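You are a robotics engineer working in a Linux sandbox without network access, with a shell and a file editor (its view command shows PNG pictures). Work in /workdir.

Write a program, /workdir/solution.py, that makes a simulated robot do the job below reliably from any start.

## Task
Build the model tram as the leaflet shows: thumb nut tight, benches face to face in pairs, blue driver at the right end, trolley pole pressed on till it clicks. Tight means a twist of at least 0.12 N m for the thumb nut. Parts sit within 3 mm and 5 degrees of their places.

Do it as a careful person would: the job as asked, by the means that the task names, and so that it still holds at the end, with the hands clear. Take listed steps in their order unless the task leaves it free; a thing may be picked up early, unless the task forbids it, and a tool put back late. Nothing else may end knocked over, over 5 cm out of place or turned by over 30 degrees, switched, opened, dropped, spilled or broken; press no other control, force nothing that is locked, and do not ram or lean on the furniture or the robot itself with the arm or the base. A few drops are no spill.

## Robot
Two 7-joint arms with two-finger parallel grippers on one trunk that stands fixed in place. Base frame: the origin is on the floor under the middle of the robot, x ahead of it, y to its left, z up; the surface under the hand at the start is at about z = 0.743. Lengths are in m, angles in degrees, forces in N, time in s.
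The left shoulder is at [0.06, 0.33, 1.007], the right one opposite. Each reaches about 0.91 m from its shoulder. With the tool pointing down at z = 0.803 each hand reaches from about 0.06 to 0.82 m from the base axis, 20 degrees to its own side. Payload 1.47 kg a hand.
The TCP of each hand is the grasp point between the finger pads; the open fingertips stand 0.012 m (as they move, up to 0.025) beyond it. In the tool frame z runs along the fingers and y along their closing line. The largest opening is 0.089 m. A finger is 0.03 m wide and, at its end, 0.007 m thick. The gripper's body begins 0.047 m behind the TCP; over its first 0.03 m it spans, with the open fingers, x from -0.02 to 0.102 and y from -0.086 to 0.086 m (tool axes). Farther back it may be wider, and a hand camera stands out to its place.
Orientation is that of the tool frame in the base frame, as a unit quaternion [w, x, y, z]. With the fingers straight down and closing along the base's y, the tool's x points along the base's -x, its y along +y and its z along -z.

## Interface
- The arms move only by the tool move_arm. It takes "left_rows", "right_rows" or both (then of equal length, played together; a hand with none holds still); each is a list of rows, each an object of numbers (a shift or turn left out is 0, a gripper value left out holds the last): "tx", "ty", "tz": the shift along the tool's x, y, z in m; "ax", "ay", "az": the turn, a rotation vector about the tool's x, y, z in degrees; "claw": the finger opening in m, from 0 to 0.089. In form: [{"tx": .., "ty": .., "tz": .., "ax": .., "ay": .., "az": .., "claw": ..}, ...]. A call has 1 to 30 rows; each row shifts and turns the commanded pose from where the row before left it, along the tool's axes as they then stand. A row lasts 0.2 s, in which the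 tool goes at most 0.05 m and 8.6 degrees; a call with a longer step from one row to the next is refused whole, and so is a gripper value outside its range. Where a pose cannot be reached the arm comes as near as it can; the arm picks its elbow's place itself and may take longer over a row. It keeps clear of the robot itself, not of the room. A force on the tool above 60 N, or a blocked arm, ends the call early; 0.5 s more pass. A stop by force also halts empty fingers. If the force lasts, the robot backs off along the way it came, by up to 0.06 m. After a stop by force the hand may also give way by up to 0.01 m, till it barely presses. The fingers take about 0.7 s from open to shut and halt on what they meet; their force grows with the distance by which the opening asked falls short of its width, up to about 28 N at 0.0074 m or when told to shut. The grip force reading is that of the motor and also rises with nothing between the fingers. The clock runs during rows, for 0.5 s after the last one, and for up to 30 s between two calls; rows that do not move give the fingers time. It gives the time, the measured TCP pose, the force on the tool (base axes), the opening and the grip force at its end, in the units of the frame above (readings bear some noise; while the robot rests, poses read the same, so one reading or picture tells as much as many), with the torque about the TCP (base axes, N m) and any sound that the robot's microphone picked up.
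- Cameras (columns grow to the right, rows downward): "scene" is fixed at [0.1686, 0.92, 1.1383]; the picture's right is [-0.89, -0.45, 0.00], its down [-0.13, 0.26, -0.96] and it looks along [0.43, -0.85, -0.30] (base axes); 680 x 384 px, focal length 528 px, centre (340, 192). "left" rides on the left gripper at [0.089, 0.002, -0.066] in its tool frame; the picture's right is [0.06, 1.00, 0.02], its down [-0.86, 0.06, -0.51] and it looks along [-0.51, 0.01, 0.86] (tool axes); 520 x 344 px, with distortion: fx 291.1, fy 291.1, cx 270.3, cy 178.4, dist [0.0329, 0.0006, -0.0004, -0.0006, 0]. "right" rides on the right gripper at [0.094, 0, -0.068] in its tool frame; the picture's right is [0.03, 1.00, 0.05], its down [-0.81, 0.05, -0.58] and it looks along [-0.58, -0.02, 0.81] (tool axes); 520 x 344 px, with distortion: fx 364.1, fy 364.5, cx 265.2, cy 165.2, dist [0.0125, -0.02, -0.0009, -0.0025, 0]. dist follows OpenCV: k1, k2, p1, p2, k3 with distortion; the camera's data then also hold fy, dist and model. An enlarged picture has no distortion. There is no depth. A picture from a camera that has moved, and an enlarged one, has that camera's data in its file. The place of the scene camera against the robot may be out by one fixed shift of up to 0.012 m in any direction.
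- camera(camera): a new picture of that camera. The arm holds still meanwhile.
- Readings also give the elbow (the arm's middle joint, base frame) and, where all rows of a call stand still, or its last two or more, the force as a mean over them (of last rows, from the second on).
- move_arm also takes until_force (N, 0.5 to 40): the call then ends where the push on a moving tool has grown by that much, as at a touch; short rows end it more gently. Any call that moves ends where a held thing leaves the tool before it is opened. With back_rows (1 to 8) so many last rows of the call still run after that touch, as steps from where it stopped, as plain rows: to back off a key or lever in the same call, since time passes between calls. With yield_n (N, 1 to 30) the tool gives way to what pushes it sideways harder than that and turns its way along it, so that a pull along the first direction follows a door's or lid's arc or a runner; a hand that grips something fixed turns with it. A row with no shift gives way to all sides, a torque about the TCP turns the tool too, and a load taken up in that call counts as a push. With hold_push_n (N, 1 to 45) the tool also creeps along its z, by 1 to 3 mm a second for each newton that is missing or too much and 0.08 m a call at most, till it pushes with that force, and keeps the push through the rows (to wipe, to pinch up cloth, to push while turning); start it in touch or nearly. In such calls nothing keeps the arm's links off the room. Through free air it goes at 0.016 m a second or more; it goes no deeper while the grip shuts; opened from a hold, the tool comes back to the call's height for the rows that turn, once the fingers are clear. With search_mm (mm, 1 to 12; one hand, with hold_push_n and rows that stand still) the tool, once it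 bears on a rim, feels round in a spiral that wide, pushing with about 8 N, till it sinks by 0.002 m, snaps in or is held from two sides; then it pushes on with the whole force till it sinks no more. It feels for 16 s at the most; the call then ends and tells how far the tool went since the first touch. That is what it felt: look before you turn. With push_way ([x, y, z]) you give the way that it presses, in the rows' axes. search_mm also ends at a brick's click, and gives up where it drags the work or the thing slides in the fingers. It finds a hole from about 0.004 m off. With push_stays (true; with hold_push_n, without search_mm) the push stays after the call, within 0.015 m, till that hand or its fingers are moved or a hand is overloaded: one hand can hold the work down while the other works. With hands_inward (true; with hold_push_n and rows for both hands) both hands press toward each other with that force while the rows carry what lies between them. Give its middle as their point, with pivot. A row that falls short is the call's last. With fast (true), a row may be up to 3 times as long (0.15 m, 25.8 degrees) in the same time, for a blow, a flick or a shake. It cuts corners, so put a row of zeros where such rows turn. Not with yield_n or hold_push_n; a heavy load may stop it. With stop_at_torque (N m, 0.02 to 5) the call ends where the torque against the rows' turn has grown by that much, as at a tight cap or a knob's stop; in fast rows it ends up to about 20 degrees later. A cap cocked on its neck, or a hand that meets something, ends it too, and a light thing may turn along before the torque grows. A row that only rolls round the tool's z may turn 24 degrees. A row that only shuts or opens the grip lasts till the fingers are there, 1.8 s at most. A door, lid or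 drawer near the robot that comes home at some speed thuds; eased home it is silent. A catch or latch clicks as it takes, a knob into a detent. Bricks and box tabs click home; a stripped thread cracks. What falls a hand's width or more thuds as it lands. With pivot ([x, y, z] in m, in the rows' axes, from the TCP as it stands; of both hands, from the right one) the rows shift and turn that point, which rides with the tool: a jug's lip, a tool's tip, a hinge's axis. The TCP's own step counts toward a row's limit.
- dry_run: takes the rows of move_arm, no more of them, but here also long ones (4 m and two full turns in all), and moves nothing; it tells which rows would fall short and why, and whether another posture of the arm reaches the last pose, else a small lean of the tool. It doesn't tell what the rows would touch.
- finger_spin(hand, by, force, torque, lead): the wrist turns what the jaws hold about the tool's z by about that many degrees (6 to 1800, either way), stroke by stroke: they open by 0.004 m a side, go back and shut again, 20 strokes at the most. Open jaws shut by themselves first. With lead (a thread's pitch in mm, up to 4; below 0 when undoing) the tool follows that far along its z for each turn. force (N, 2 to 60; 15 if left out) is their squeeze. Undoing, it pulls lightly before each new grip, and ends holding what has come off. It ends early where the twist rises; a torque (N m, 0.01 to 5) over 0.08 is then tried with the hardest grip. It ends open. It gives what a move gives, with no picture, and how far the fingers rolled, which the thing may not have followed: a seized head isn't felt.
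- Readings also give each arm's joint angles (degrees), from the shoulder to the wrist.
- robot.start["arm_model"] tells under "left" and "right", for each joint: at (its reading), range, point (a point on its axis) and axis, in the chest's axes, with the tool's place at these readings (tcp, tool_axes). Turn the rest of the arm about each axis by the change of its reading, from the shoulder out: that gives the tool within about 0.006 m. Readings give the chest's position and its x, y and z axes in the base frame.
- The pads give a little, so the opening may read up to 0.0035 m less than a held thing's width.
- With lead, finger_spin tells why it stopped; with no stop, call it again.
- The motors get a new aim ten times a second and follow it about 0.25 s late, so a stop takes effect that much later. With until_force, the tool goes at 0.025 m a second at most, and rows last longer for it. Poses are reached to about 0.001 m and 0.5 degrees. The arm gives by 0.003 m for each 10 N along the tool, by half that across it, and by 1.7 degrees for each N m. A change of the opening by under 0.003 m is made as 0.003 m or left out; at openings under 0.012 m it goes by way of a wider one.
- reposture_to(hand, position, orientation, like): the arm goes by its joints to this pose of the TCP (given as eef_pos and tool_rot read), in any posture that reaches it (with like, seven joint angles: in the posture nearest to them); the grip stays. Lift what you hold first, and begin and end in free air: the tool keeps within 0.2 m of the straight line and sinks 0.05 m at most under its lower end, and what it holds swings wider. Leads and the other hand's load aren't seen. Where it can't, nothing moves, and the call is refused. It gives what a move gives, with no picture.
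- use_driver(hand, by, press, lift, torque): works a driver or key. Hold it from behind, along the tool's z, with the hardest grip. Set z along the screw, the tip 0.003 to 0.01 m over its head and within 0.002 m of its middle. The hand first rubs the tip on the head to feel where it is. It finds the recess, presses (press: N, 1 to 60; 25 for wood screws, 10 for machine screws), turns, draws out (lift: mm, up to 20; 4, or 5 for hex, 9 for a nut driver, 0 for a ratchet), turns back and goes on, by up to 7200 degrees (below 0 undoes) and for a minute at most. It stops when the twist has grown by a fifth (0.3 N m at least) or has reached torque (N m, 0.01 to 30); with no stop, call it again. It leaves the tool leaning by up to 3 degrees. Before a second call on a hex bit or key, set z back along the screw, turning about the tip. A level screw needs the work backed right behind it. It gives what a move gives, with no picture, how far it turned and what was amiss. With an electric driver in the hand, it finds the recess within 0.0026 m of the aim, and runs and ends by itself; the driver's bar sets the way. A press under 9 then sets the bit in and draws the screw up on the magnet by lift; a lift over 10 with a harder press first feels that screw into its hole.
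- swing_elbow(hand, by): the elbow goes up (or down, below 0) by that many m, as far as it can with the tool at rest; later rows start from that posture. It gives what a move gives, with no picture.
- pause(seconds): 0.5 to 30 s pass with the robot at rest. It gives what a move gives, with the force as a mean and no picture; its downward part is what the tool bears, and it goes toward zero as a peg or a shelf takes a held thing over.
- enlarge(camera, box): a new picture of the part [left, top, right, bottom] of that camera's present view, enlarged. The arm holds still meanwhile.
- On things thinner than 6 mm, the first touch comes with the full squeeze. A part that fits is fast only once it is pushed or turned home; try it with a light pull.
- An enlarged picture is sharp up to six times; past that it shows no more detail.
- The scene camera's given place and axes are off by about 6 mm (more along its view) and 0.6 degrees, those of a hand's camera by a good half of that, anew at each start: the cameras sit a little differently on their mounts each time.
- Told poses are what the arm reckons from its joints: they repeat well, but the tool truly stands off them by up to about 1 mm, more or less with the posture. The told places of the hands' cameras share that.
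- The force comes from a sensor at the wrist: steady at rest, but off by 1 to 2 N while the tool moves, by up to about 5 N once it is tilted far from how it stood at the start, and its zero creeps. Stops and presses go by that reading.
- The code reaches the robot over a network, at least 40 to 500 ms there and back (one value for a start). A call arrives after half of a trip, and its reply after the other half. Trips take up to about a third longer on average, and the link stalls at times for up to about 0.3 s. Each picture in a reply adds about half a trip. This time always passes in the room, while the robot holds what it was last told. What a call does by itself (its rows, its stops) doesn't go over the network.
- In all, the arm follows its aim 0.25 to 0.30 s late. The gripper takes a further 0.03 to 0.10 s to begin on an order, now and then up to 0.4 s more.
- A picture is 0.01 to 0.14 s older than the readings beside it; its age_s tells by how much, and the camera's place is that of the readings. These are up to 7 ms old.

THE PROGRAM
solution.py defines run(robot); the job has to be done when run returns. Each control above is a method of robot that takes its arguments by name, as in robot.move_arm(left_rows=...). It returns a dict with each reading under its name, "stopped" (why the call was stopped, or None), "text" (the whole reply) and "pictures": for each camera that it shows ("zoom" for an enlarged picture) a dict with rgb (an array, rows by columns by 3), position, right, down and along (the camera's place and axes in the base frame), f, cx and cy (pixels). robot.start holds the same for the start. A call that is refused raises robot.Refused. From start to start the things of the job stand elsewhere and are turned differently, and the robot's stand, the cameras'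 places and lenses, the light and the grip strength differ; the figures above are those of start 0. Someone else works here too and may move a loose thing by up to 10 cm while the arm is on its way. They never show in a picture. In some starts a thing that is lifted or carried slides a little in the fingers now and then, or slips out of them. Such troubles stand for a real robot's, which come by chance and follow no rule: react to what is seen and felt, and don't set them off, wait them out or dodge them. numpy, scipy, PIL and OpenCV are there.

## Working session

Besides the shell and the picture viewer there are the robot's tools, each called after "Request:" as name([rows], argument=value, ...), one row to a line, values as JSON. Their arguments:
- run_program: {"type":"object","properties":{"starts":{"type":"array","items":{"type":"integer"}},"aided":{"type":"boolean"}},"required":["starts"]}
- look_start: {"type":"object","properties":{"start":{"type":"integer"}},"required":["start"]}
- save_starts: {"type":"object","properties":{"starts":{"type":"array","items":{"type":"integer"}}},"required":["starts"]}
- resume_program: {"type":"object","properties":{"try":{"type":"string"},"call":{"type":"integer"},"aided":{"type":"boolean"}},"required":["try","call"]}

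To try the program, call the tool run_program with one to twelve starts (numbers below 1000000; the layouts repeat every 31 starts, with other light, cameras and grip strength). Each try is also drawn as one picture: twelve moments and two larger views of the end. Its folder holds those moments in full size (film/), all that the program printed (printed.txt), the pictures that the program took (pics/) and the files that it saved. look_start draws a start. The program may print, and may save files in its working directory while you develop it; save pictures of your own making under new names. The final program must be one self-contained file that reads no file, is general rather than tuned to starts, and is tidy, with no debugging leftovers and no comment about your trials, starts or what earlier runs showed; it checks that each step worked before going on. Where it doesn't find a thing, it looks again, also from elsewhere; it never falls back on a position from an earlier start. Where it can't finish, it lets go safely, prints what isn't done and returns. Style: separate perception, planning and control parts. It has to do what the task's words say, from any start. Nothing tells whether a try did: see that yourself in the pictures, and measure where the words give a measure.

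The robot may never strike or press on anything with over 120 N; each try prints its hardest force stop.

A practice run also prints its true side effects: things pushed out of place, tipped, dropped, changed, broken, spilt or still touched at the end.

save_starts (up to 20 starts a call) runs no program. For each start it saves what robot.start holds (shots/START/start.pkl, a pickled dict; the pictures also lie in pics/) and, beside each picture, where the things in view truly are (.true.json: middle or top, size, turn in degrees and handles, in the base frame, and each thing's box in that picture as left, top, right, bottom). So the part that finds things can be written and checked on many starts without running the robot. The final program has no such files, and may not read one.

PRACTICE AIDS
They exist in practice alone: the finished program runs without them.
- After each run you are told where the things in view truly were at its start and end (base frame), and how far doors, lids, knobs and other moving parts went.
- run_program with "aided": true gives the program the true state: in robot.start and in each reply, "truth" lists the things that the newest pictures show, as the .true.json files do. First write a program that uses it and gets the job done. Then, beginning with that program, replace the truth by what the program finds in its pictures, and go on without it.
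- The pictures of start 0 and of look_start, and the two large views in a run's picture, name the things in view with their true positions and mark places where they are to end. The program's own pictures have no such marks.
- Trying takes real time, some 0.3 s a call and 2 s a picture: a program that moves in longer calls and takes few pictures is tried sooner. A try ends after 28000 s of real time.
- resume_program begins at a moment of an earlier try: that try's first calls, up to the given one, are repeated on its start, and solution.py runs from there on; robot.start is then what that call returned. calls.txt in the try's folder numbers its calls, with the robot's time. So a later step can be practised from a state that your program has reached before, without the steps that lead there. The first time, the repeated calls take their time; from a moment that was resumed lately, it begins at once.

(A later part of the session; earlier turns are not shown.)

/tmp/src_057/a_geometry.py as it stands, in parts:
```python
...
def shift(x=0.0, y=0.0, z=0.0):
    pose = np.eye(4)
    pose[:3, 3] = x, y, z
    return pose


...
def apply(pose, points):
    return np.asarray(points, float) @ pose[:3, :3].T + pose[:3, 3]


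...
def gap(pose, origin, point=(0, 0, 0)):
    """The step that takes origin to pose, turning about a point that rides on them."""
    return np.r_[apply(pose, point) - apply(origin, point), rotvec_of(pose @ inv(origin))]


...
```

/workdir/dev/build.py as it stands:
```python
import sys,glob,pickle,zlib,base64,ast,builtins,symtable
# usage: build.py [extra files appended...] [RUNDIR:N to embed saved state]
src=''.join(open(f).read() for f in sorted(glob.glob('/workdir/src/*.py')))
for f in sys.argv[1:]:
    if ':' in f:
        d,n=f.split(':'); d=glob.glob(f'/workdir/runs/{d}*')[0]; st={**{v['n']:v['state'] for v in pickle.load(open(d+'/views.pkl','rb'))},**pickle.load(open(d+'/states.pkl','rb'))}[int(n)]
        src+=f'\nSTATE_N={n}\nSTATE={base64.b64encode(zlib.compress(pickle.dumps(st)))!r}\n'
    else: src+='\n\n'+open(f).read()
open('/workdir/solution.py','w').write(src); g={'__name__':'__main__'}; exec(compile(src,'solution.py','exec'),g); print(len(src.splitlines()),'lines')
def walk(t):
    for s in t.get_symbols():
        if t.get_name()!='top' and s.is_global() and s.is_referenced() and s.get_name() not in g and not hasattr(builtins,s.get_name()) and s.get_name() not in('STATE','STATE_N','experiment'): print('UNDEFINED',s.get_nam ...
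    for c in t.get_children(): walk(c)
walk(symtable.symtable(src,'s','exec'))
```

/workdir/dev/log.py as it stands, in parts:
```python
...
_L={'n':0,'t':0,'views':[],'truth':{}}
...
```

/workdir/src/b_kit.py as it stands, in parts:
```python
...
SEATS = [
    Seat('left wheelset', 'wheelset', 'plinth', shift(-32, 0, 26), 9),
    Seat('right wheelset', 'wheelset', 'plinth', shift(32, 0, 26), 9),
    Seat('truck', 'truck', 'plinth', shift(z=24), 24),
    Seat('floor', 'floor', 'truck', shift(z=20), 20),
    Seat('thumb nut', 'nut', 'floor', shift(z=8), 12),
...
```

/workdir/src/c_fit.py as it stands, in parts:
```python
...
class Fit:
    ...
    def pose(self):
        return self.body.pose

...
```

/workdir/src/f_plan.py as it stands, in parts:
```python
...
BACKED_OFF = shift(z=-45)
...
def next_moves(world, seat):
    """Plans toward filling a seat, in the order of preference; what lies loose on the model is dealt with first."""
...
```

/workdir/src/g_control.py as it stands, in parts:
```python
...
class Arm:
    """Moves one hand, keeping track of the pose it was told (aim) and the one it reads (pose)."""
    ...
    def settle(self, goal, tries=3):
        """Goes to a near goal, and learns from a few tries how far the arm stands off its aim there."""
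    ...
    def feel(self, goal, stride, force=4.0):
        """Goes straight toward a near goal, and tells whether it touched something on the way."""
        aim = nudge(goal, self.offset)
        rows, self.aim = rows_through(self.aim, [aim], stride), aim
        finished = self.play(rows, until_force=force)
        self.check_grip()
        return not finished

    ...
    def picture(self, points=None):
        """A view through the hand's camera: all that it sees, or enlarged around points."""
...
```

```bash
cd /workdir && sed -n '938,946p' runs/060_start141/calls.txt | cut -c1-700; cd dev && python3 rv.py 060_start141 941-956; sed -n 1,342p ../src/b_kit.py
```

```text
938 1607.7 s move_arm
939 1607.9 s dry_run
940 1613.8 s move_arm
941 1614.0 s enlarge
942 1615.9 s move_arm
943 1618.8 s move_arm
944 1620.5 s move_arm
945 1622.3 s move_arm
946 1622.5 s dry_run


# ======================================================================================
# The kit: what the things look like, where they can be held, and where they belong
# ======================================================================================

COLOURS = {
    'table': (67, 85, 66), 'red': (115, 40, 37), 'blue': (33, 49, 90), 'brown': (70, 42, 26),
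    'yellow': (125, 86, 13), 'cream': (170, 162, 140), 'brass': (90, 65, 10), 'wood': (140, 108, 72),
    'black': (36, 36, 34), 'grey': (89, 90, 90), 'steel': (105, 105, 98), 'cobble': (100, 94, 85),
    'kerb': (46, 43, 38), 'white': (150, 146, 135), 'skin': (115, 90, 62), 'finger': (30, 29, 25),
    'stripe': (75, 48, 22),
}
PAINT = {name: number for number, name in enumerate(COLOURS)}
ENDS = (-1, 1)
ALONG_X, ALONG_Y = turn((0, 90, 0)), turn((-90, 0, 0))


def plinth_solids():
    solids = [block(260, 110, (0, 11.99), 'kerb'), block(260, 110, (11.97, 12), 'cobble'),
              block(60, (-55.4, -54), (1.5, 10), 'brass'), block(26, 20, (12, 40), 'black'),
              lathe([(6, 40), (6, 62.5), (4, 64)], 'steel')]
    for y in (-15, 15):
        solids.append(block(260, 2.6, (12, 15), 'kerb', (0, y)))
        for x, way in itertools.product((-32, 32), ENDS):
            solids.append(Solid([(x + way * dx, y + dy, z) for dy in (-3, 3) for dx, z in
                                 ((5.2, 15), (5.2, 16.5), (11, 22.5), (14, 22.5), (14, 15))], 'black'))
    return solids


def wheelset_solids():
    solids = [rod(21.8, (12.5, 17.5), 'black', sides=20), rod(21.8, (-17.5, -12.5), 'black', sides=20),
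              rod(12, 25, 'grey'), rod(4, 52, 'steel')]
    return [solid.moved(ALONG_Y) for solid in solids]


def truck_solids():
    solids = [block(108, 50, (16, 20), 'black'), rod(6.8, (16, 20))]
    for end in ENDS:
        solids += [block(108, 5.3, (0, 16), 'black', (0, end * 22.35)), rod(6, (20, 24.5), 'black', (end * 39, 0)),
                   lathe([(6, 24.5), (4, 26)], 'steel', (end * 39, 0))]
    return solids


def floor_solids():
    solids = [block(220, 58, (0, 3), 'red'), block(220, 58, (3, 8), 'wood'), rod(6.6, (0, 8))]
    for end in ENDS:
        solids += [block(16.8, 24.8, (3, 8), at=(end * 24, 0)), block(16.8, 24.8, (3, 8), at=(end * 54, 0)),
                   rod(12.8, (3, 8), at=(end * 74, 0)), block(22.7, 48.7, (3, 8), at=(end * 95, 0)),
                   block(132.7, 10.7, (3, 8), at=(0, end * 21)), rod(6.6, (0, 8), at=(end * 39, 0))]
    return solids


def nut_solids():
    return [rod(12, (0, 4), 'brass'), rod(20.76, (4, 13), 'brass', sides=12).moved(turn(Z * 15)), rod(6.6, (0, 13))]


def bench_solids():
    return [block(15.7, 23.8, (0.8, 12.7), 'brown'), block((-7.8, -4.3), 23.7, (12.7, 28.4), 'brown'),
            block((-4.3, 7.7), 22.9, (12.7, 14.6), 'red'), block(12, 20, (0, 0.8), 'brown')]


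def figure_solids(paint):
    return [lathe([(12, 0), (12, 22.3), (5.4, 27.3)], paint), lathe([(11.9, 35.6), (9.2, 39)], paint),
            lathe([(5.2, 27.3), (9, 29.9), (10.4, 32.5), (9, 35.6)], 'skin')]


def side_solids():
    wall = (-3, 1)
    return [block(132, 10, (0, 4.8), 'yellow'), block(132, wall, (4.8, 26.5), 'yellow'),
            block(132, wall, (48, 56), 'cream'), block(132, (-3.4, -2), (22.5, 26.3), 'stripe'),
            *[block(4.8, wall, (26.5, 48), 'cream', (post * 21.2, 0)) for post in range(-3, 4)]]


def cab_solids():
    front = (7, 11)
    solids = [block(22, 48, (0, 4), 'yellow'), block(front, 48, (0, 26.5), 'yellow'),
              block(front, 48, (48, 56), 'cream'), block((11, 11.4), 48, (22, 25.5), 'stripe'),
              rod(9, (11, 12.5), 'brass').moved(shift(z=15) @ ALONG_X)]
    for end in ENDS:
        wall = (0, end * 22)
        solids += [block(22, 4, (0, 26.5), 'yellow', wall), block(22, 4, (48, 56), 'cream', wall),
                   block(front, 4, (26.5, 48), 'cream', wall), block((-11, -7), 4, (26.5, 48), 'cream', wall),
                   block(front, 4, (26.5, 48), 'cream', (0, end * 8))]
    return solids


ROOF_PIN = lathe([(5.7, 22.6), (5.7, 29.5), (3.8, 31)], 'brass')


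def roof_solids():
    plug = np.vstack([block(198, 33.7, (0, 6)).points, block(202.7, 38.3, (2.6, 6)).points])
    return [Solid(plug, 'grey'), block(224, 55.8, (6, 13), 'grey'), block(135, 29, (13, 20.6), 'cream'),
            block(139, 32.3, (20.6, 22.6), 'grey'), ROOF_PIN,
            *[block(12.6, 26.5, (8, 13), at=(end * 94, 0)) for end in ENDS]]


def box_solids():
    return [block(11.9, 25.8, (0, 16.2), 'red'), block(12.1, 20.2, (5.4, 14.5), 'white')]


POLE_BASE_HEIGHT = 14.5
POLE_ROD = shift(z=13.25) @ turn((0, -61.2, 0))


def pole_solids():
    return [lathe([(24, 0.1), (24, 11.3), (23.2, 13), (5, 15)], 'black', sides=24),
            rod(2.1, (3, 69.1), 'brass', sides=12).moved(POLE_ROD),
            rod(5.9, 2.2, 'brass', sides=12).moved(POLE_ROD @ shift(z=69.1) @ ALONG_Y)]


RACK_SLOTS = [shift(0, end * 22, 4) for end in ENDS]


def rack_solids():
    return [block(150, 76, (0, 9), 'wood'), *[block(132.6, 10.6, (0, 5)).moved(slot) for slot in RACK_SLOTS]]


def leaflet_shape(ys):
    """The sloping leaflet as a flight of steps; its lower edge runs along y."""
    return Shape([block((x, 210), ys, (0, 1.7 * (x + 10)), 'white') for x in range(0, 170, 10)])


def finger_solids():
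    """One finger and its links; the origin is at the tip of its pad, z runs toward the tip."""
    links = np.vstack([block(28, (2, 16), (-40, -34)).points, block(28, (-8, 54), (-75, -62)).points])
    return [block(29, (0, 2), (-36, -0.5), 'finger'), block(31, (2, 7.1), (-37, 0), 'finger'),
            block(16, (7.1, 14), (-45, -8.2), 'finger'), Solid(links, 'finger')]


SHAPES = {kind: Shape(solids) for kind, solids in {
    'plinth': plinth_solids(), 'wheelset': wheelset_solids(), 'truck': truck_solids(), 'floor': floor_solids(),
    'nut': nut_solids(), 'bench': bench_solids(), 'driver': figure_solids('blue'),
    'passenger': figure_solids('red'), 'side': side_solids(), 'cab': cab_solids(), 'roof': roof_solids(),
    'box': box_solids(), 'pole': pole_solids(), 'rack': rack_solids(),
    'tray': [block(81, 54, (0, 6), 'wood')], 'peg': [block(40, 44, (0, 7.6), 'wood'), rod(5.6, (7.6, 14.5), 'wood')],
    'finger': finger_solids(),
}.items()}


def stocked_rack(*ways):
    """The rack with a side in each slot for which a turn is given."""
    sides = [Body('side', slot @ turn(Z * way)) for slot, way in zip(RACK_SLOTS, ways) if way is not None]
    return Assembly([Body('rack', np.eye(4)), *sides])


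def scaled(shape, scale):
    return Shape([solid.moved(np.diag([scale, scale, 1, 1])) for solid in shape.solids])


SHAPES['full rack'] = stocked_rack(0, 180)
VARIANTS = {
    'full rack': [stocked_rack(*ways) for ways in itertools.product((0, 180), repeat=2)],
    'rack': [stocked_rack(*ways) for ways in itertools.product((0, 180, None), repeat=2) if None in ways],
    **{kind: [scaled(SHAPES[kind], scale) for scale in (0.88, 0.94, 1, 1.06, 1.12)] for kind in ('tray', 'peg')},
}
COUNTS = {'plinth': 1, 'floor': 1, 'roof': 1, 'side': 2, 'rack': 1, 'full rack': 1, 'truck': 1, 'tray': 1, 'cab': 2,
          'peg': 1, 'wheelset': 2, 'pole': 1, 'bench': 4, 'box': 2, 'nut': 1, 'driver': 1, 'passenger': 1}
FIXTURES = ('leaflet', 'rack', 'tray', 'peg', 'stray')
FIGURES = ('driver', 'passenger')
ROUND = ('nut', *FIGURES)
ONE_WAY = ('bench', 'side', 'cab', 'pole')
SQUAT = ('nut', 'bench', 'box')

# The directions of a fallen part that may point up, in the order of how hard it is to right the part from there.
LYING_UPS = {
    'truck': [Y, unit(0.24 * Y - Z)], 'floor': [-Z], 'roof': [unit(0.59 * Y - Z)], 'nut': [X, -Z], 'driver': [X],
    'passenger': [X], 'bench': [-X, Y, -Y, X], 'cab': [X, -X, Y, -Y, -Z], 'box': [Y, X, -Z],
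    'side': [unit(Y - 0.04 * Z), unit(-Y - 0.08 * Z)],
    'pole': [*[unit(np.array([0.17, end, 0.02])) for end in ENDS], unit(-0.45 * X - 0.89 * Z)],
}


def usual_ups(kind):
    """The directions of a thing that point up while it rests in its usual way."""
    return LYING_UPS[kind][:2] if kind == 'pole' else [Z]


def faces(kind):
    return [Z, *LYING_UPS.get(kind, ())]


def resting(kind, up, yaw, spot):
    """The pose of a thing that rests with its middle over a spot."""
    shape, pose = SHAPES[kind], turn(Z * yaw) @ turn(swing(up, Z))
    return shift(*(spot - np.r_[apply(pose, shape.middle)[:2], apply(pose, shape.hull)[:, 2].min()])) @ pose


def likenesses(kind):
    """The turns that leave a part as it is."""
    if kind in ROUND:
        return [turn(Z * angle) for angle in range(0, 360, 30)]
    if kind == 'wheelset':
        return [turn(Z * end) @ turn(Y * roll) for end in (0, 180) for roll in range(0, 360, 15)]
    return [np.eye(4)] if kind in ONE_WAY else [np.eye(4), turn(Z * 180)]


def releases(kind, up):
    """The poses, against one at rest, in which a part may be let go, with their costs; squat parts tip home."""
    rest, found = resting(kind, up, 0, np.zeros(3)), {}
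    tilts = [20 * end * axis for end in ENDS for axis in (X, Y) if kind in SQUAT]
    for tilt, likeness in itertools.product([np.zeros(3), *tilts], likenesses(kind)):
        pose = turn(tilt) @ rest @ likeness
        pose = shift(z=-Body(kind, pose).hull[:, 2].min()) @ pose
        found.setdefault(tuple(pose[2, :3].round(2)), (norm(tilt) / 4, inv(rest) @ pose))
    return list(found.values())


def at_rest(body, level):
    """A fitted pose, spun level where the part is round, and put on the table where it is all but there."""
    pose, shape = body.pose, body.shape
    if body.kind in ROUND and (body.kind in FIGURES or abs(pose[2, 2]) < 0.9):
        pose = pose @ turn(Z * heading(pose[2]))
    if body.kind == 'wheelset':
        pose = pose @ turn(Y * heading(pose[2, [2, 0]]))
    if apply(pose, shape.hull)[:, 2].min() > level + 2.5:
        return pose
    if pose[2, 2] > 0 and norm(pose[2, :2]) * shape.radius < 1.5:
        pose = nudge(pose, np.r_[0, 0, 0, swing(pose[:3, 2], Z)], body.middle)
    return shift(z=level - apply(pose, shape.hull)[:, 2].min()) @ pose


def sits_at(body, place):
    """Whether a part is well within the allowed distance and angle of a place."""
    miss = gap(inv(place) @ body.pose, np.eye(4), body.shape.middle)
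    counted = (1, 1, 0) if body.kind in ROUND else (1, 0, 1) if body.kind == 'wheelset' else (1, 1, 1)
    return norm(miss[:3]) < 2.5 and norm(miss[3:] * counted) < 4


# Where a face tells a thing's front from its back: the marked strip and a plain one, as (xs, y, zs).
MARKS = {
    'plinth': ((np.linspace(-26, 26, 27), -55, (4, 6, 8)), (np.r_[-100:-40:4, 40:100:4], -55, (4, 6, 8))),
    'side': ((np.linspace(-55, 55, 40), -3, (23.7, 24.7)), (np.linspace(-55, 55, 40), -3, (15, 18))),
}
ABOUT_FACE = {'plinth': turn(Z * 180), 'side': shift(y=-2) @ turn(Z * 180)}

AROUND = [apply(turn(Z * angle), Y) for angle in range(0, 180, 30)]


def across(width, axes, xs=(0,), ys=(0,), zs=(0,)):
    """Where fingers can take a part: the points between the pads, their closing lines, and the width there."""
    return [(np.array(point), axis, width) for *point, axis in itertools.product(xs, ys, zs, axes)]


PINCHES = {
    'plinth': across(20, [Y], zs=[33]) + across(26, [X], zs=[33]),
    'wheelset': across(52, [Y]) + across(21.8, [X], ys=(-15, 15)),
    'truck': across(50, [Y], (0, -40, 40), zs=(6, 13)) + across(20, [Z], (-44, 44), (-21, 21), [10]),
    'floor': across(58, [Y], (0, -45, 45, -85, 85), zs=[4]) + across(8, [Z], (-74, 74), (-25, 25), [4]),
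    'nut': across(20.3, AROUND, zs=(5, 8.5, 12)),
    'bench': across(24, [Y], [-3], zs=[13]) + across(24, [Y], [-6], zs=[19]) + across(24, [Y], [6], zs=[11])
    + across(16, [X], ys=(0, -8, 8), zs=[10]),
    **dict.fromkeys(FIGURES, across(12, AROUND, zs=(17, 21)) + across(39, [Z], zs=[19.5])),
    'side': across(4, [Y], (0, -42, 42), [-1], [47]) + across(10, [Y], (-42, 42), zs=[2.4])
    + across(56, [unit(Z - 0.08 * Y)], (0, -42, 42, -58, 58), [-1], [28]) + across(56, [unit(Z + 0.04 * Y)], (0, -42, 42, -58, 58), zs=[28]),
    'cab': across(48, [Y], zs=(8, 21, 48)) + across(22, [X], ys=(-19, 19), zs=(8, 21, 48)),
    'roof': across(56, [Y], (0, -40, 40, -80, 80), zs=[9]) + across(38.3, [Y], (0, -40, 40), zs=[2.3])
    + across(7, [Z], (-45, 45), (-24, 24), [9.5]) + across(6, AROUND, zs=[28.3]),
    'box': across(26, [Y], zs=[10]) + across(26, [Y], (-4.5, 4.5), zs=(1.5, 14.7)) + across(12, [X], ys=(0, -8, 8), zs=(4, 11)),
    'pole': [(apply(POLE_ROD, Z * along), (POLE_ROD @ turn(Z * roll))[:3, 1], 2.3)
             for along in (28, 40, 47) for roll in (-55, -25, -8, 0, 8, 25, 55, 90)] + across(24, AROUND, zs=[7]),
}

# The grip from above with which a part is built in: where the fingertips end, and the width along y.
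SEATING_GRIPS = {
    'wheelset': ((0, 0, -7), 52), 'truck': ((0, 0, 6), 50), 'floor': ((0, 0, 1.3), 58), 'nut': ((0, 0, 5), 20.3),
    'bench': ((0, 0, 7.5), 24), 'driver': ((7.5, 0, 12), 12), 'passenger': ((7.5, 0, 12), 12),
    'side': ((0, -1, 35), 4), 'cab': ((0, 0, 22), 48), 'roof': ((0, 0, 4), 56), 'box': ((0, 0, 7.5), 26),
    'pole': ((5, 0, 3), 24),
}

# How high above its seat a part stays till it is turned or pressed home.
LOOSE_HEIGHTS = {'nut': 6.2, 'pole': 1.5}

# The part that, once it is built in, keeps a kind of part from being knocked out.
SECURED_BY = {'wheelset': 'truck', 'truck': 'floor', 'floor': 'thumb nut', 'nut': 'thumb nut',
              **dict.fromkeys(('bench', *FIGURES, 'side', 'cab'), 'roof')}

# Free spots on the plinth where a fingertip can hold it down.
PLINTH_CORNERS = list(itertools.product((-123, 123), (-48, 48), [12]))


def is_grip_usable(kind, slip):
    """Whether the fingers still clear a part's neighbours after it slid by a step, in the tool's axes."""
    return abs(slip[0]) < (3.5 if kind in ROUND else 7) and slip[2] > -2 and abs(slip[4]) < 10


def either_way(*edges):
    return list(itertools.product(*[[(edge, slant), (-edge, slant)] for edge, slant in edges]))


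# A foot enters its pocket aslant. Each way of entry lists the edges that lead, in their order, with their slants.
ENTRIES = {
    'bench': either_way((12 * Y, 7), (8 * X, 10)), 'side': either_way((66 * X, 1.5), (-5 * Y, 12)),
    'cab': either_way((24 * Y, 3.5), (11 * X, 8)), 'box': either_way((13 * Y, 6.5), (6 * X, 13)),
    **dict.fromkeys(FIGURES, [((6 * X, 14),), *either_way((6 * Y, 14))]),
}


def slanted(entry, offsets=(0, 0), shares=(1, 1)):
    """A part's pose against its seat, with each leading edge moved outward and dipped by a share of its slant."""
    pose, corner = np.eye(4), np.zeros(3)
    for (edge, slant), offset, share in zip(entry, offsets, shares):
        pose = shift(*offset * unit(edge)) @ pose @ turn(np.cross(Z, unit(edge)) * slant * share)
        corner = corner + edge
    return shift(*corner) @ pose @ shift(*-corner)


@dataclass(eq=False)
class Seat:
    """Where a part belongs: its pose on an earlier part, and how far it slides down into it."""
    name: str
    kind: str
    base: str
    pose: np.ndarray
    depth: float


def facing(x, y, z, way):
    return shift(x, y, z) @ turn(Z * (0 if way > 0 else 180))


# The leaflet's steps in their order; x runs to the right for one who reads the plinth's nameplate.
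SEATS = [
    Seat('left wheelset', 'wheelset', 'plinth', shift(-32, 0, 26), 9),
    Seat('right wheelset', 'wheelset', 'plinth', shift(32, 0, 26), 9),
    Seat('truck', 'truck', 'plinth', shift(z=24), 24),
    Seat('floor', 'floor', 'truck', shift(z=20), 20),
    Seat('thumb nut', 'nut', 'floor', shift(z=8), 12),
    *[Seat(f'bench {number}', 'bench', 'floor', facing(x, 0, 3, way), 5)
      for number, (x, way) in enumerate(((-54, 1), (-24, -1), (24, 1), (54, -1)), 1)],
    Seat('driver', 'driver', 'floor', facing(74, 0, 3, 1), 5),
    Seat('passenger', 'passenger', 'floor', facing(-74, 0, 3, -1), 5),
    Seat('near side', 'side', 'floor', facing(0, -21, 3, 1), 5),
    Seat('far side', 'side', 'floor', facing(0, 21, 3, -1), 5),
    Seat('right cab', 'cab', 'floor', facing(95, 0, 3, 1), 5),
    Seat('left cab', 'cab', 'floor', facing(-95, 0, 3, -1), 5),
    Seat('roof', 'roof', 'floor', shift(z=53), 6),
    Seat('right destination box', 'box', 'roof', shift(94, 0, 8), 5),
    Seat('left destination box', 'box', 'roof', shift(-94, 0, 8), 5),
    Seat('trolley pole', 'pole', 'roof', shift(z=22.6), 8.4),
]
```

View /workdir/dev/v/a.png

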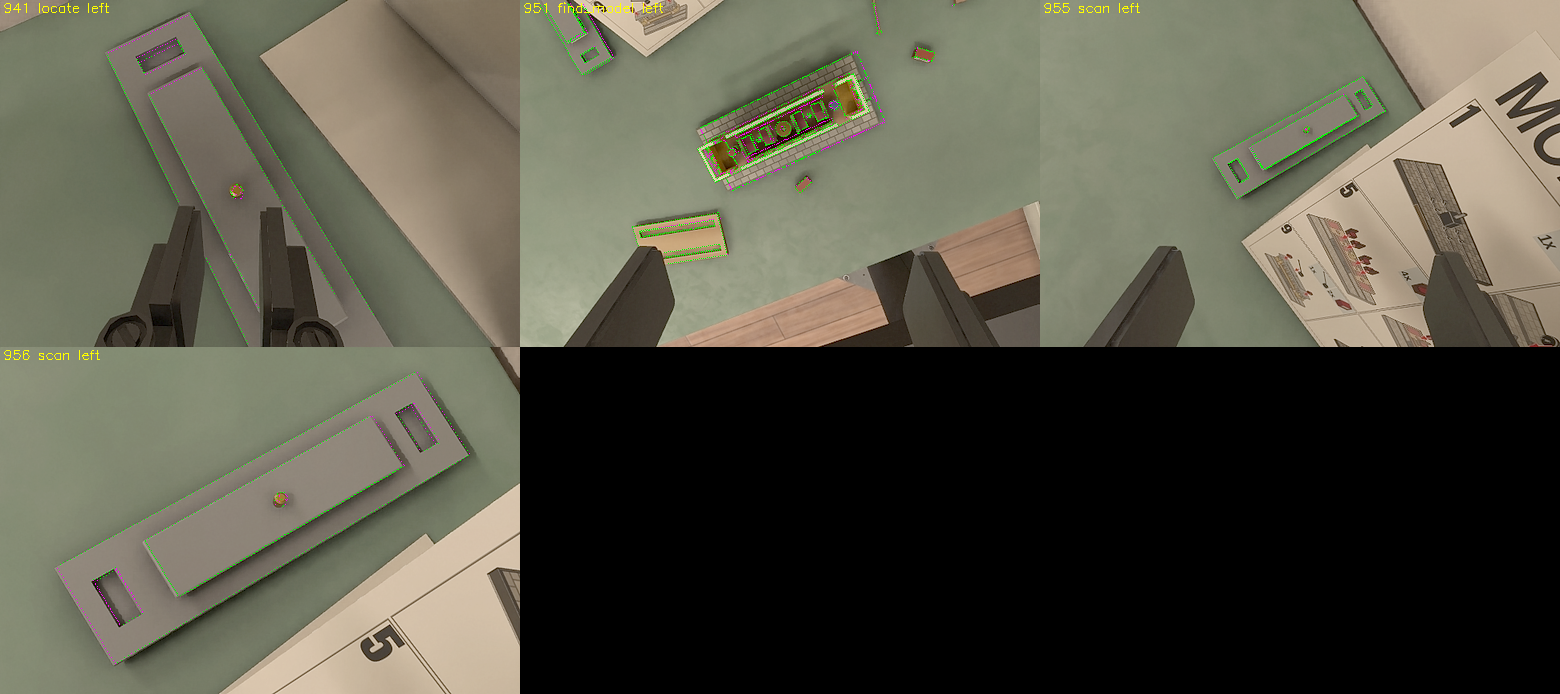

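```bash
cd /workdir && cat src/g_control.py && cat dev/e3.py
```

```text
# ======================================================================================
# Control: one arm with its gripper and camera
# ======================================================================================

class Setback(Exception):
    """A step did not work out; it may be tried again."""


class Changed(Setback):
    """A plan no longer fits what is seen."""


class Lost(Setback):
    """A part is no longer at the point where it was."""

    def __init__(self, reason, kind, point):
        super().__init__(reason)
        self.kind, self.point = kind, point


class Stuck(Setback):
    """No part of a kind is known that can be got at."""

    def __init__(self, reason, kind):
        super().__init__(reason)
        self.kind = kind


class GiveUp(Exception):
    """The job cannot be finished."""


def camera_pose(picture):
    left, _, right = np.linalg.svd(np.array([picture['right'], picture['down'], picture['along']]).T)
    pose = shift(*1000 * np.asarray(picture['position']))
    pose[:3, :3] = left @ right
    return pose


def rows_through(start, poses, stride=49.0, twist=8.5):
    """The rows of move_arm that lead from a pose through others, in steps of limited size."""
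    rows = []
    for pose in poses:
        way = inv(start) @ pose
        rotation = rotvec_of(way)
        count = max(1, int(np.ceil(norm(way[:3, 3]) / stride - 1e-6)), int(np.ceil(norm(rotation) / twist)))
        for done in range(count):
            step = np.r_[apply(turn(-rotation * done / count), way[:3, 3]) / 1000, rotation] / count
            rows.append(dict(zip(('tx', 'ty', 'tz', 'ax', 'ay', 'az'), step.tolist())))
        start = pose
    return rows


class Arm:
    """Moves one hand, keeping track of the pose it was told (aim) and the one it reads (pose)."""

    def __init__(self, robot, side):
        self.robot, self.side, self.clicked = robot, side, False
        self._read(robot.start)
        self.home, self.aim, self.offset = self.pose, self.pose, np.zeros(6)
        self.lens = robot.start['pictures'].get(side) or robot.camera(camera=side)['pictures'][side]
        self.told_mount = inv(self.pose) @ camera_pose(self.lens)
        self.correction, self.green = np.eye(4), None
        self.load, self.width = None, 0.0

    def _read(self, reply):
        side = self.side
        self.pose = shift(*1000 * np.asarray(reply[f'{side}_eef_pos']))
        self.pose[:3, :3] = Rotation.from_quat(np.roll(reply[f'{side}_tool_rot'], -1)).as_matrix()
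        self.force = np.asarray(reply[f'{side}_ft_force'], float)
        self.torque = np.asarray(reply[f'{side}_ft_torque'], float)
        self.opening = 1000 * reply[f'{side}_opening']
        self.joints = np.asarray(reply[f'{side}_joint angles'], float)
        self.roll = SIDES[side] * self.joints[6]
        self.elbow = 1000 * np.asarray(reply[f'{side}_elbow'])
        self.stopped = reply['stopped']
        self.clicked |= bool(re.search('heard:.*(snap|click)', reply['text']))

    @property
    def mount(self):
        return self.told_mount @ self.correction

    @property
    def hand(self):
        return Body('hand', self.pose, hand_at(round(self.opening)).shape)

    @property
    def carried(self):
        return self.load.at(self.pose @ self.load.pose)

    def play(self, rows, **options):
        """Runs rows, and tells whether all of them ran."""
        for first in range(0, len(rows), 30):
            self._read(self.robot.move_arm(**{f'{self.side}_rows': rows[first:first + 30]}, **options))
            if self.stopped:
                self.aim, self.offset = self.pose, np.zeros(6)
                return False
        return True

    def follow(self, poses, stride=49.0):
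        """Goes through poses in free air; if it ends off the last one with nothing in its way, it makes up for that."""
        for way, leeway in ((poses, 6), (poses[-1:], 8)):
            rows, self.aim = rows_through(self.aim, way, stride) + [{}], poses[-1]
            finished = self.play(rows)
            self.check_grip()
            if not finished:
                raise Setback(f'the {self.side} arm was stopped: {self.stopped}')
            miss, is_touching = gap(self.pose, self.aim), norm(self.force) > 10
            if norm(miss[:3]) < (8 if is_touching else leeway) and norm(miss[3:]) < 3:
                return
            self.aim = self.pose
            if is_touching:
                break
        raise Setback(f'the {self.side} arm fell short')

    def can_follow(self, poses):
        some = [poses[k] for k in np.unique(np.linspace(0, len(poses) - 1, 28).round().astype(int))]
        reply = self.robot.dry_run(**{f'{self.side}_rows': rows_through(self.aim, some, 2000, 180)})
        return 'every row is in reach' in reply['text']

    def settle(self, goal, tries=3):
        """Goes to a near goal, and learns from a few tries how far the arm stands off its aim there."""
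        offsets = [gap(self.aim, self.pose)]
        for _ in range(tries):
            aim = nudge(goal, np.mean(offsets, 0))
            self.follow([shift(z=3) @ aim, aim, aim], 10)
            offsets.append(gap(self.aim, self.pose))
        self.offset = np.mean(offsets, 0)

    def feel(self, goal, stride, force=4.0):
        """Goes straight toward a near goal, and tells whether it touched something on the way."""
        aim = nudge(goal, self.offset)
        rows, self.aim = rows_through(self.aim, [aim], stride), aim
        finished = self.play(rows, until_force=force)
        self.check_grip()
        return not finished

    def press_till_click(self, forces):
        """Pushes along the tool with one force after the other till a click is heard, and eases off."""
        for force in forces:
            if not self.clicked:
                self.play([{}] * 15, hold_push_n=force)
        self.play([{}] * 15, hold_push_n=1)
        self.aim, self.offset = self.pose, np.zeros(6)

    def bear_down(self, force, rows, **options):
        """Runs rows while pushing straight down."""
        self.play(rows, hold_push_n=force, push_way=(-self.pose[2, :3]).tolist(), **options)
        self.aim, self.offset = self.pose, np.zeros(6)

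    def travel(self, poses, table):
        """Follows a route leg by leg; on long ways the elbow drifts to a side, and is put back up in between."""
        done = 0
        while done < len(poses):
            is_askew = self._is_askew(table)
            if is_askew and done:
                self._straighten()
            count = 1 if is_askew and not done else int(np.clip((table.wall_gap(self.elbow) - 90) / 13, 3, 15))
            self.follow(poses[done:done + count], 25 if self.load else 49)
            done += count

    def _is_askew(self, table):
        way, elbow = unit(Posture(self.pose, self.side).wrist - shoulder(self.side)), self.elbow - shoulder(self.side)
        hinge = unit(np.cross(Z, way))
        outward = SIDES[self.side] * heading((elbow @ np.cross(way, hinge), elbow @ hinge))
        return abs(self.joints[2]) > 40 or not -25 < outward < (6 if table.wall_gap(self.elbow) < 135 else 25)

    def _straighten(self):
        goal = within_reach(shift(z=70) @ self.aim, self.side)
        posture, like = Posture(goal, self.side), self.joints * (0, 1, 0, 1, 0, 1, 0)
        if abs(self.roll + wrap(posture.roll - self.roll)) > 168:
            return
        like[[0, 4, 6]] = SIDES[self.side] * np.array([-heading(posture.wrist - shoulder(self.side)), posture.twist, posture.roll])
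        with contextlib.suppress(self.robot.Refused):
            self._read(self.robot.reposture_to(
                hand=self.side, position=(goal[:3, 3] / 1000).tolist(), like=like.tolist(),
                orientation=np.roll(Rotation.from_matrix(goal[:3, :3]).as_quat(), 1).tolist()))
            self.aim = self.pose if self.stopped else goal

    def twist(self, angle, rate, **options):
        """Rolls the tool about its own axis, and tells whether it got all the way."""
        self.aim, count = self.aim @ turn(Z * angle), int(abs(angle) / rate) + 1
        return self.play([{'az': angle / count}] * count, **options)

    def set_opening(self, opening):
        self.play([{'claw': float(np.clip(opening, 0, WIDEST)) / 1000}])

    def open_wide(self):
        if self.opening < WIDEST - 4:
            self.set_opening(WIDEST)

    def holds(self):
        """Whether the fingers stand at the width of what they should hold."""
        return max(0.5, self.width - 3.5) < self.opening < self.width + 2

    def check_grip(self):
        if self.load and ('left the tool' in (self.stopped or '') or self.opening < min(3.0, 0.3 * self.width)):
            dropped, self.load = self.carried, None
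            raise Lost(f'the {dropped.kind} slipped out of the fingers', dropped.kind, dropped.middle)

    def picture(self, points=None):
        """A view through the hand's camera: all that it sees, or enlarged around points."""
        lens = self.lens
        size = np.array(lens['rgb'].shape[1::-1])
        low, high = np.zeros(2), size
        if points is not None:
            local = apply(inv(self.pose @ self.mount), points)
            flat = np.clip(local[:, :2] / np.maximum(local[:, 2:], 1), -1.2, 1.2)
            pixels = flat * (1 + lens['dist'][0] * dot(flat, flat)) * lens['f'] + (lens['cx'], lens['cy'])
            low, high = np.clip(pixels.min(0) - 2, 0, size), np.clip(pixels.max(0) + 2, 0, size)
        half = size / 2 * np.clip(((high - low) / size).max(), 0.17, 1)
        middle = np.clip((low + high) / 2, half, size - half)
        box = np.rint(np.r_[middle - half, middle + half]).astype(int).tolist()
        picture = self.robot.enlarge(camera=self.side, box=box)['pictures']['zoom']
        view = View(picture, camera_pose(picture) @ self.correction, fingers_at(self.pose, self.opening), self.green)
        self.green = view.green
        return view


class Rig:
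    """Both arms over the table: while one works, the other waits at its own side."""

    def __init__(self, robot, world):
        self.world, self.arms = world, {side: Arm(robot, side) for side in SIDES}

    @property
    def clicked(self):
        return any(arm.clicked for arm in self.arms.values())

    def listen(self):
        """Forgets the clicks heard so far."""
        for arm in self.arms.values():
            arm.clicked = False

    def use(self, side):
        for arm in self.arms.values():
            if arm.side != side:
                self.park(arm)
        return self.arms[side]

    def nearest(self, point):
        return self.use('left' if point[1] > 0 else 'right')

    def park(self, arm):
        goal = waiting_pose(self.world.table, arm.side)
        if norm(gap(arm.aim, goal)) > 10:
            self.reach(arm, goal)

    def reach_any(self, arm, goals, obstacles=()):
        """Goes over the things on the table to an early one of some poses, skipping more of them after each failure."""
        terrain = Terrain(self.world.table, [*self.world.bodies(), *obstacles])
        for number, goal in zip(range(129), goals):
            poses = number in (0, 1, 2, 4, 8, 16, 32, 64, 128) and terrain.route(arm, goal)
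            if poses and arm.can_follow(poses):
                return arm.travel(poses, self.world.table)
        raise Setback(f'the {arm.side} arm has no way to its goal')

    def reach(self, arm, goal, obstacles=()):
        self.reach_any(arm, [goal], obstacles)
def experiment(job):
    old=Arm.play
    def play(a,rows,**k):
        r=old(a,rows,**k); m=gap(a.pose,a.aim); print(_L['n'],len(rows),m,a.joints)
        if norm(m[:3])>8 or norm(m[3:])>3:
            print([l for l in _L['last']['text'].splitlines() if not l.startswith(('left_','right_','chest','truth'))])
            for i in range(2):
                old(a,[{}]*4); print('  wait',gap(a.pose,a.aim),a.joints)
        return r
    Arm.play=play
    plan=next(next_moves(job.world,SEATS[5]))
    job.hands._approach(plan,plan.width+SPREAD)
```

```bash
cd /workdir && cat > dev/e3.py <<'E'
def experiment(job):
    old=Arm.play
    def play(a,rows,**k):
        r=old(a,rows,**k); print(_L['n'],len(rows),k,'to tool',apply(inv(plan.tool),a.pose[:3,3]),'F',a.force,'T',a.torque,a.joints,a.stopped)
        return r
    plan=next(next_moves(job.world,SEATS[-4]))
    Arm.play=play
    arm=job.rig.arms['left']
    print(plan.tool,gap(arm.pose,plan.tool@BACKED_OFF)); print(plan.grip)
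    tool=plan.tool
    arm.settle(tool @ BACKED_OFF, 1)
    t=arm.feel(tool @ shift(z=-5), 5) or arm.feel(tool, 1.5)
    print('touched',t)
    arm.play([{}]*3)
    arm.picture(); job.robot.camera(camera='scene')
    for i in range(3):
        t=arm.feel(tool, 1.5); print(t); arm.play([{}]*3)
    arm.picture()
E
python3 dev/build.py dev/log.py dev/e3.py 060_start141:941
```

```text
3350 lines
```

Request:
resume_program(try="060_start141", call=941, aided=true)

```text
start 141: the program ran to its end; ended at 1635 s after 14 calls; force stops 0; side effects: tram roof is still touched; picture: runs/061_start141/film.png
truly, at the start (base frame, m): cobbled plinth middle [0.605, 0.105, 0.771], turned -89.0 degrees; wheelset middle [0.544, 0.577, 0.75], turned 107.0 degrees; wheelset middle [0.456, -0.32, 0.75], turned -82.0 degrees; tram truck middle [0.392, 0.367, 0.752], turned 108.0 degrees; tram floor middle [0.424, 0.072, 0.743], turned -106.0 degrees; tram bench middle [0.495, -0.206, 0.754], turned -20.0 degrees; tram bench middle [0.461, -0.139, 0.754], turned -23.0 degrees; tram bench middle [0.62, 0.516, 0.754], turned 129.0 degrees; tram bench middle [0.406, -0.233, 0.754], turned 46.0 degrees; driver figure middle [0.462, -0.059, 0.759], turned 147.0 degrees; passenger figure middle [0.39, -0.082, 0.759], turned -122.0 degrees; tram side middle [0.482, 0.353, 0.771], turned -103.0 degrees; tram side middle [0.524, 0.343, 0.771], turned 77.0 degrees; tram cab middle [0.705, 0.089, 0.767], turned -115.0 degrees; tram cab middle [0.445, -0.258, 0.767], turned -4.0 degrees; tram roof middle [0.84, 0.343, 0.755], turned -177.0 degrees
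truly, at the end (base frame, m): cobbled plinth middle [0.608, 0.104, 0.771], turned -89.0 degrees; tram truck middle [0.609, 0.104, 0.776], turned -89.0 degrees; tram floor middle [0.609, 0.104, 0.787], turned 91.0 degrees; tram bench middle [0.608, 0.128, 0.801], turned 91.0 degrees; passenger figure middle [0.607, 0.178, 0.806], turned -55.0 degrees; tram side middle [0.588, 0.104, 0.814], turned -89.0 degrees; tram side middle [0.629, 0.104, 0.814], turned 91.0 degrees; tram cab middle [0.607, 0.199, 0.814], turned 91.0 degrees; tram roof middle [0.916, 0.334, 0.755], turned -178.0 degrees; destination box middle [0.514, 0.116, 0.748], turned 20.0 degrees; tram leaflet middle [0.918, 0.052, 0.879], turned -82.0 degrees; wall holder middle [0.502, 0.348, 0.744], turned -103.0 degrees
[[  0.63  -0.46   0.63 908.44]
 [ -0.33  -0.89  -0.33 338.1 ]
 [  0.71   0.    -0.71 786.82]
 [  0.     0.     0.     1.  ]] [-0.44  0.56 -0.94 -0.06  0.01  0.53]
[[ 0.61 -0.5   0.61 -6.51]
 [-0.35 -0.87 -0.35  3.76]
 [ 0.71  0.   -0.71 47.13]
 [ 0.    0.    0.    1.  ]]
944 4 {} to tool [  0.52   0.09 -44.71] F [-0.5  3.1  1.5] T [-0.27  0.09 -0.25] [-25.8  70.4  38.5  60.6  -9.5  20.5 -41.6] None
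945 8 {'until_force': 4.0} to tool [ 1.05 -0.27 -6.42] F [-0.8  3.5  2.4] T [-0.29  0.08 -0.25] [-18.1  80.8  37.5  42.   -9.2  26.4 -42.9] stopped in row 8 (left hand): the force on the tool changed by as much as was asked; the commanded pose now lies on the row's line, as far along as the tool got
touched True
946 3 {} to tool [ 1.09 -0.18 -6.38] F [-1.   3.5  2.1] T [-0.28  0.08 -0.25] [-18.1  80.8  37.5  42.   -9.3  26.4 -42.9] None
949 5 {'until_force': 4.0} to tool [ 1.61  0.11 -5.58] F [0.  3.2 3.7] T [-0.33  0.03 -0.28] [-17.9  81.2  37.6  41.3  -9.2  26.6 -43.1] stopped in row 5 (left hand): the force on the tool changed by as much as was asked; the commanded pose now lies on the row's line, as far along as the tool got
True
950 3 {} to tool [ 1.51  0.02 -5.54] F [0.2 2.8 4.2] T [-0.33  0.03 -0.27] [-17.9  81.2  37.6  41.3  -9.2  26.5 -43.1] None
951 4 {'until_force': 4.0} to tool [ 1.35  0.03 -5.7 ] F [-1.1  3.   4.6] T [-0.3   0.06 -0.26] [-17.9  81.1  37.5  41.3  -9.1  26.6 -43.1] stopped in row 3 (left hand): the force on the tool changed by as much as was asked; the commanded pose now lies on the row's line, as far along as the tool got
True
952 3 {} to tool [ 1.18  0.26 -6.15] F [-0.7  2.9  4.4] T [-0.31  0.06 -0.28] [-18.1  80.8  37.5  42.   -9.1  26.3 -43. ] None
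953 4 {'until_force': 4.0} to tool [ 1.37  0.17 -6.1 ] F [-0.9  3.2  4.1] T [-0.32  0.05 -0.3 ] [-18.   80.9  37.4  41.8  -9.1  26.4 -43. ] stopped in row 4 (left hand): the force on the tool changed by as much as was asked; the commanded pose now lies on the row's line, as far along as the tool got
True
954 3 {} to tool [ 1.3   0.17 -6.02] F [-0.7  3.1  4.3] T [-0.33  0.05 -0.29] [-18.1  80.9  37.5  41.9  -9.1  26.3 -43.1] None
```

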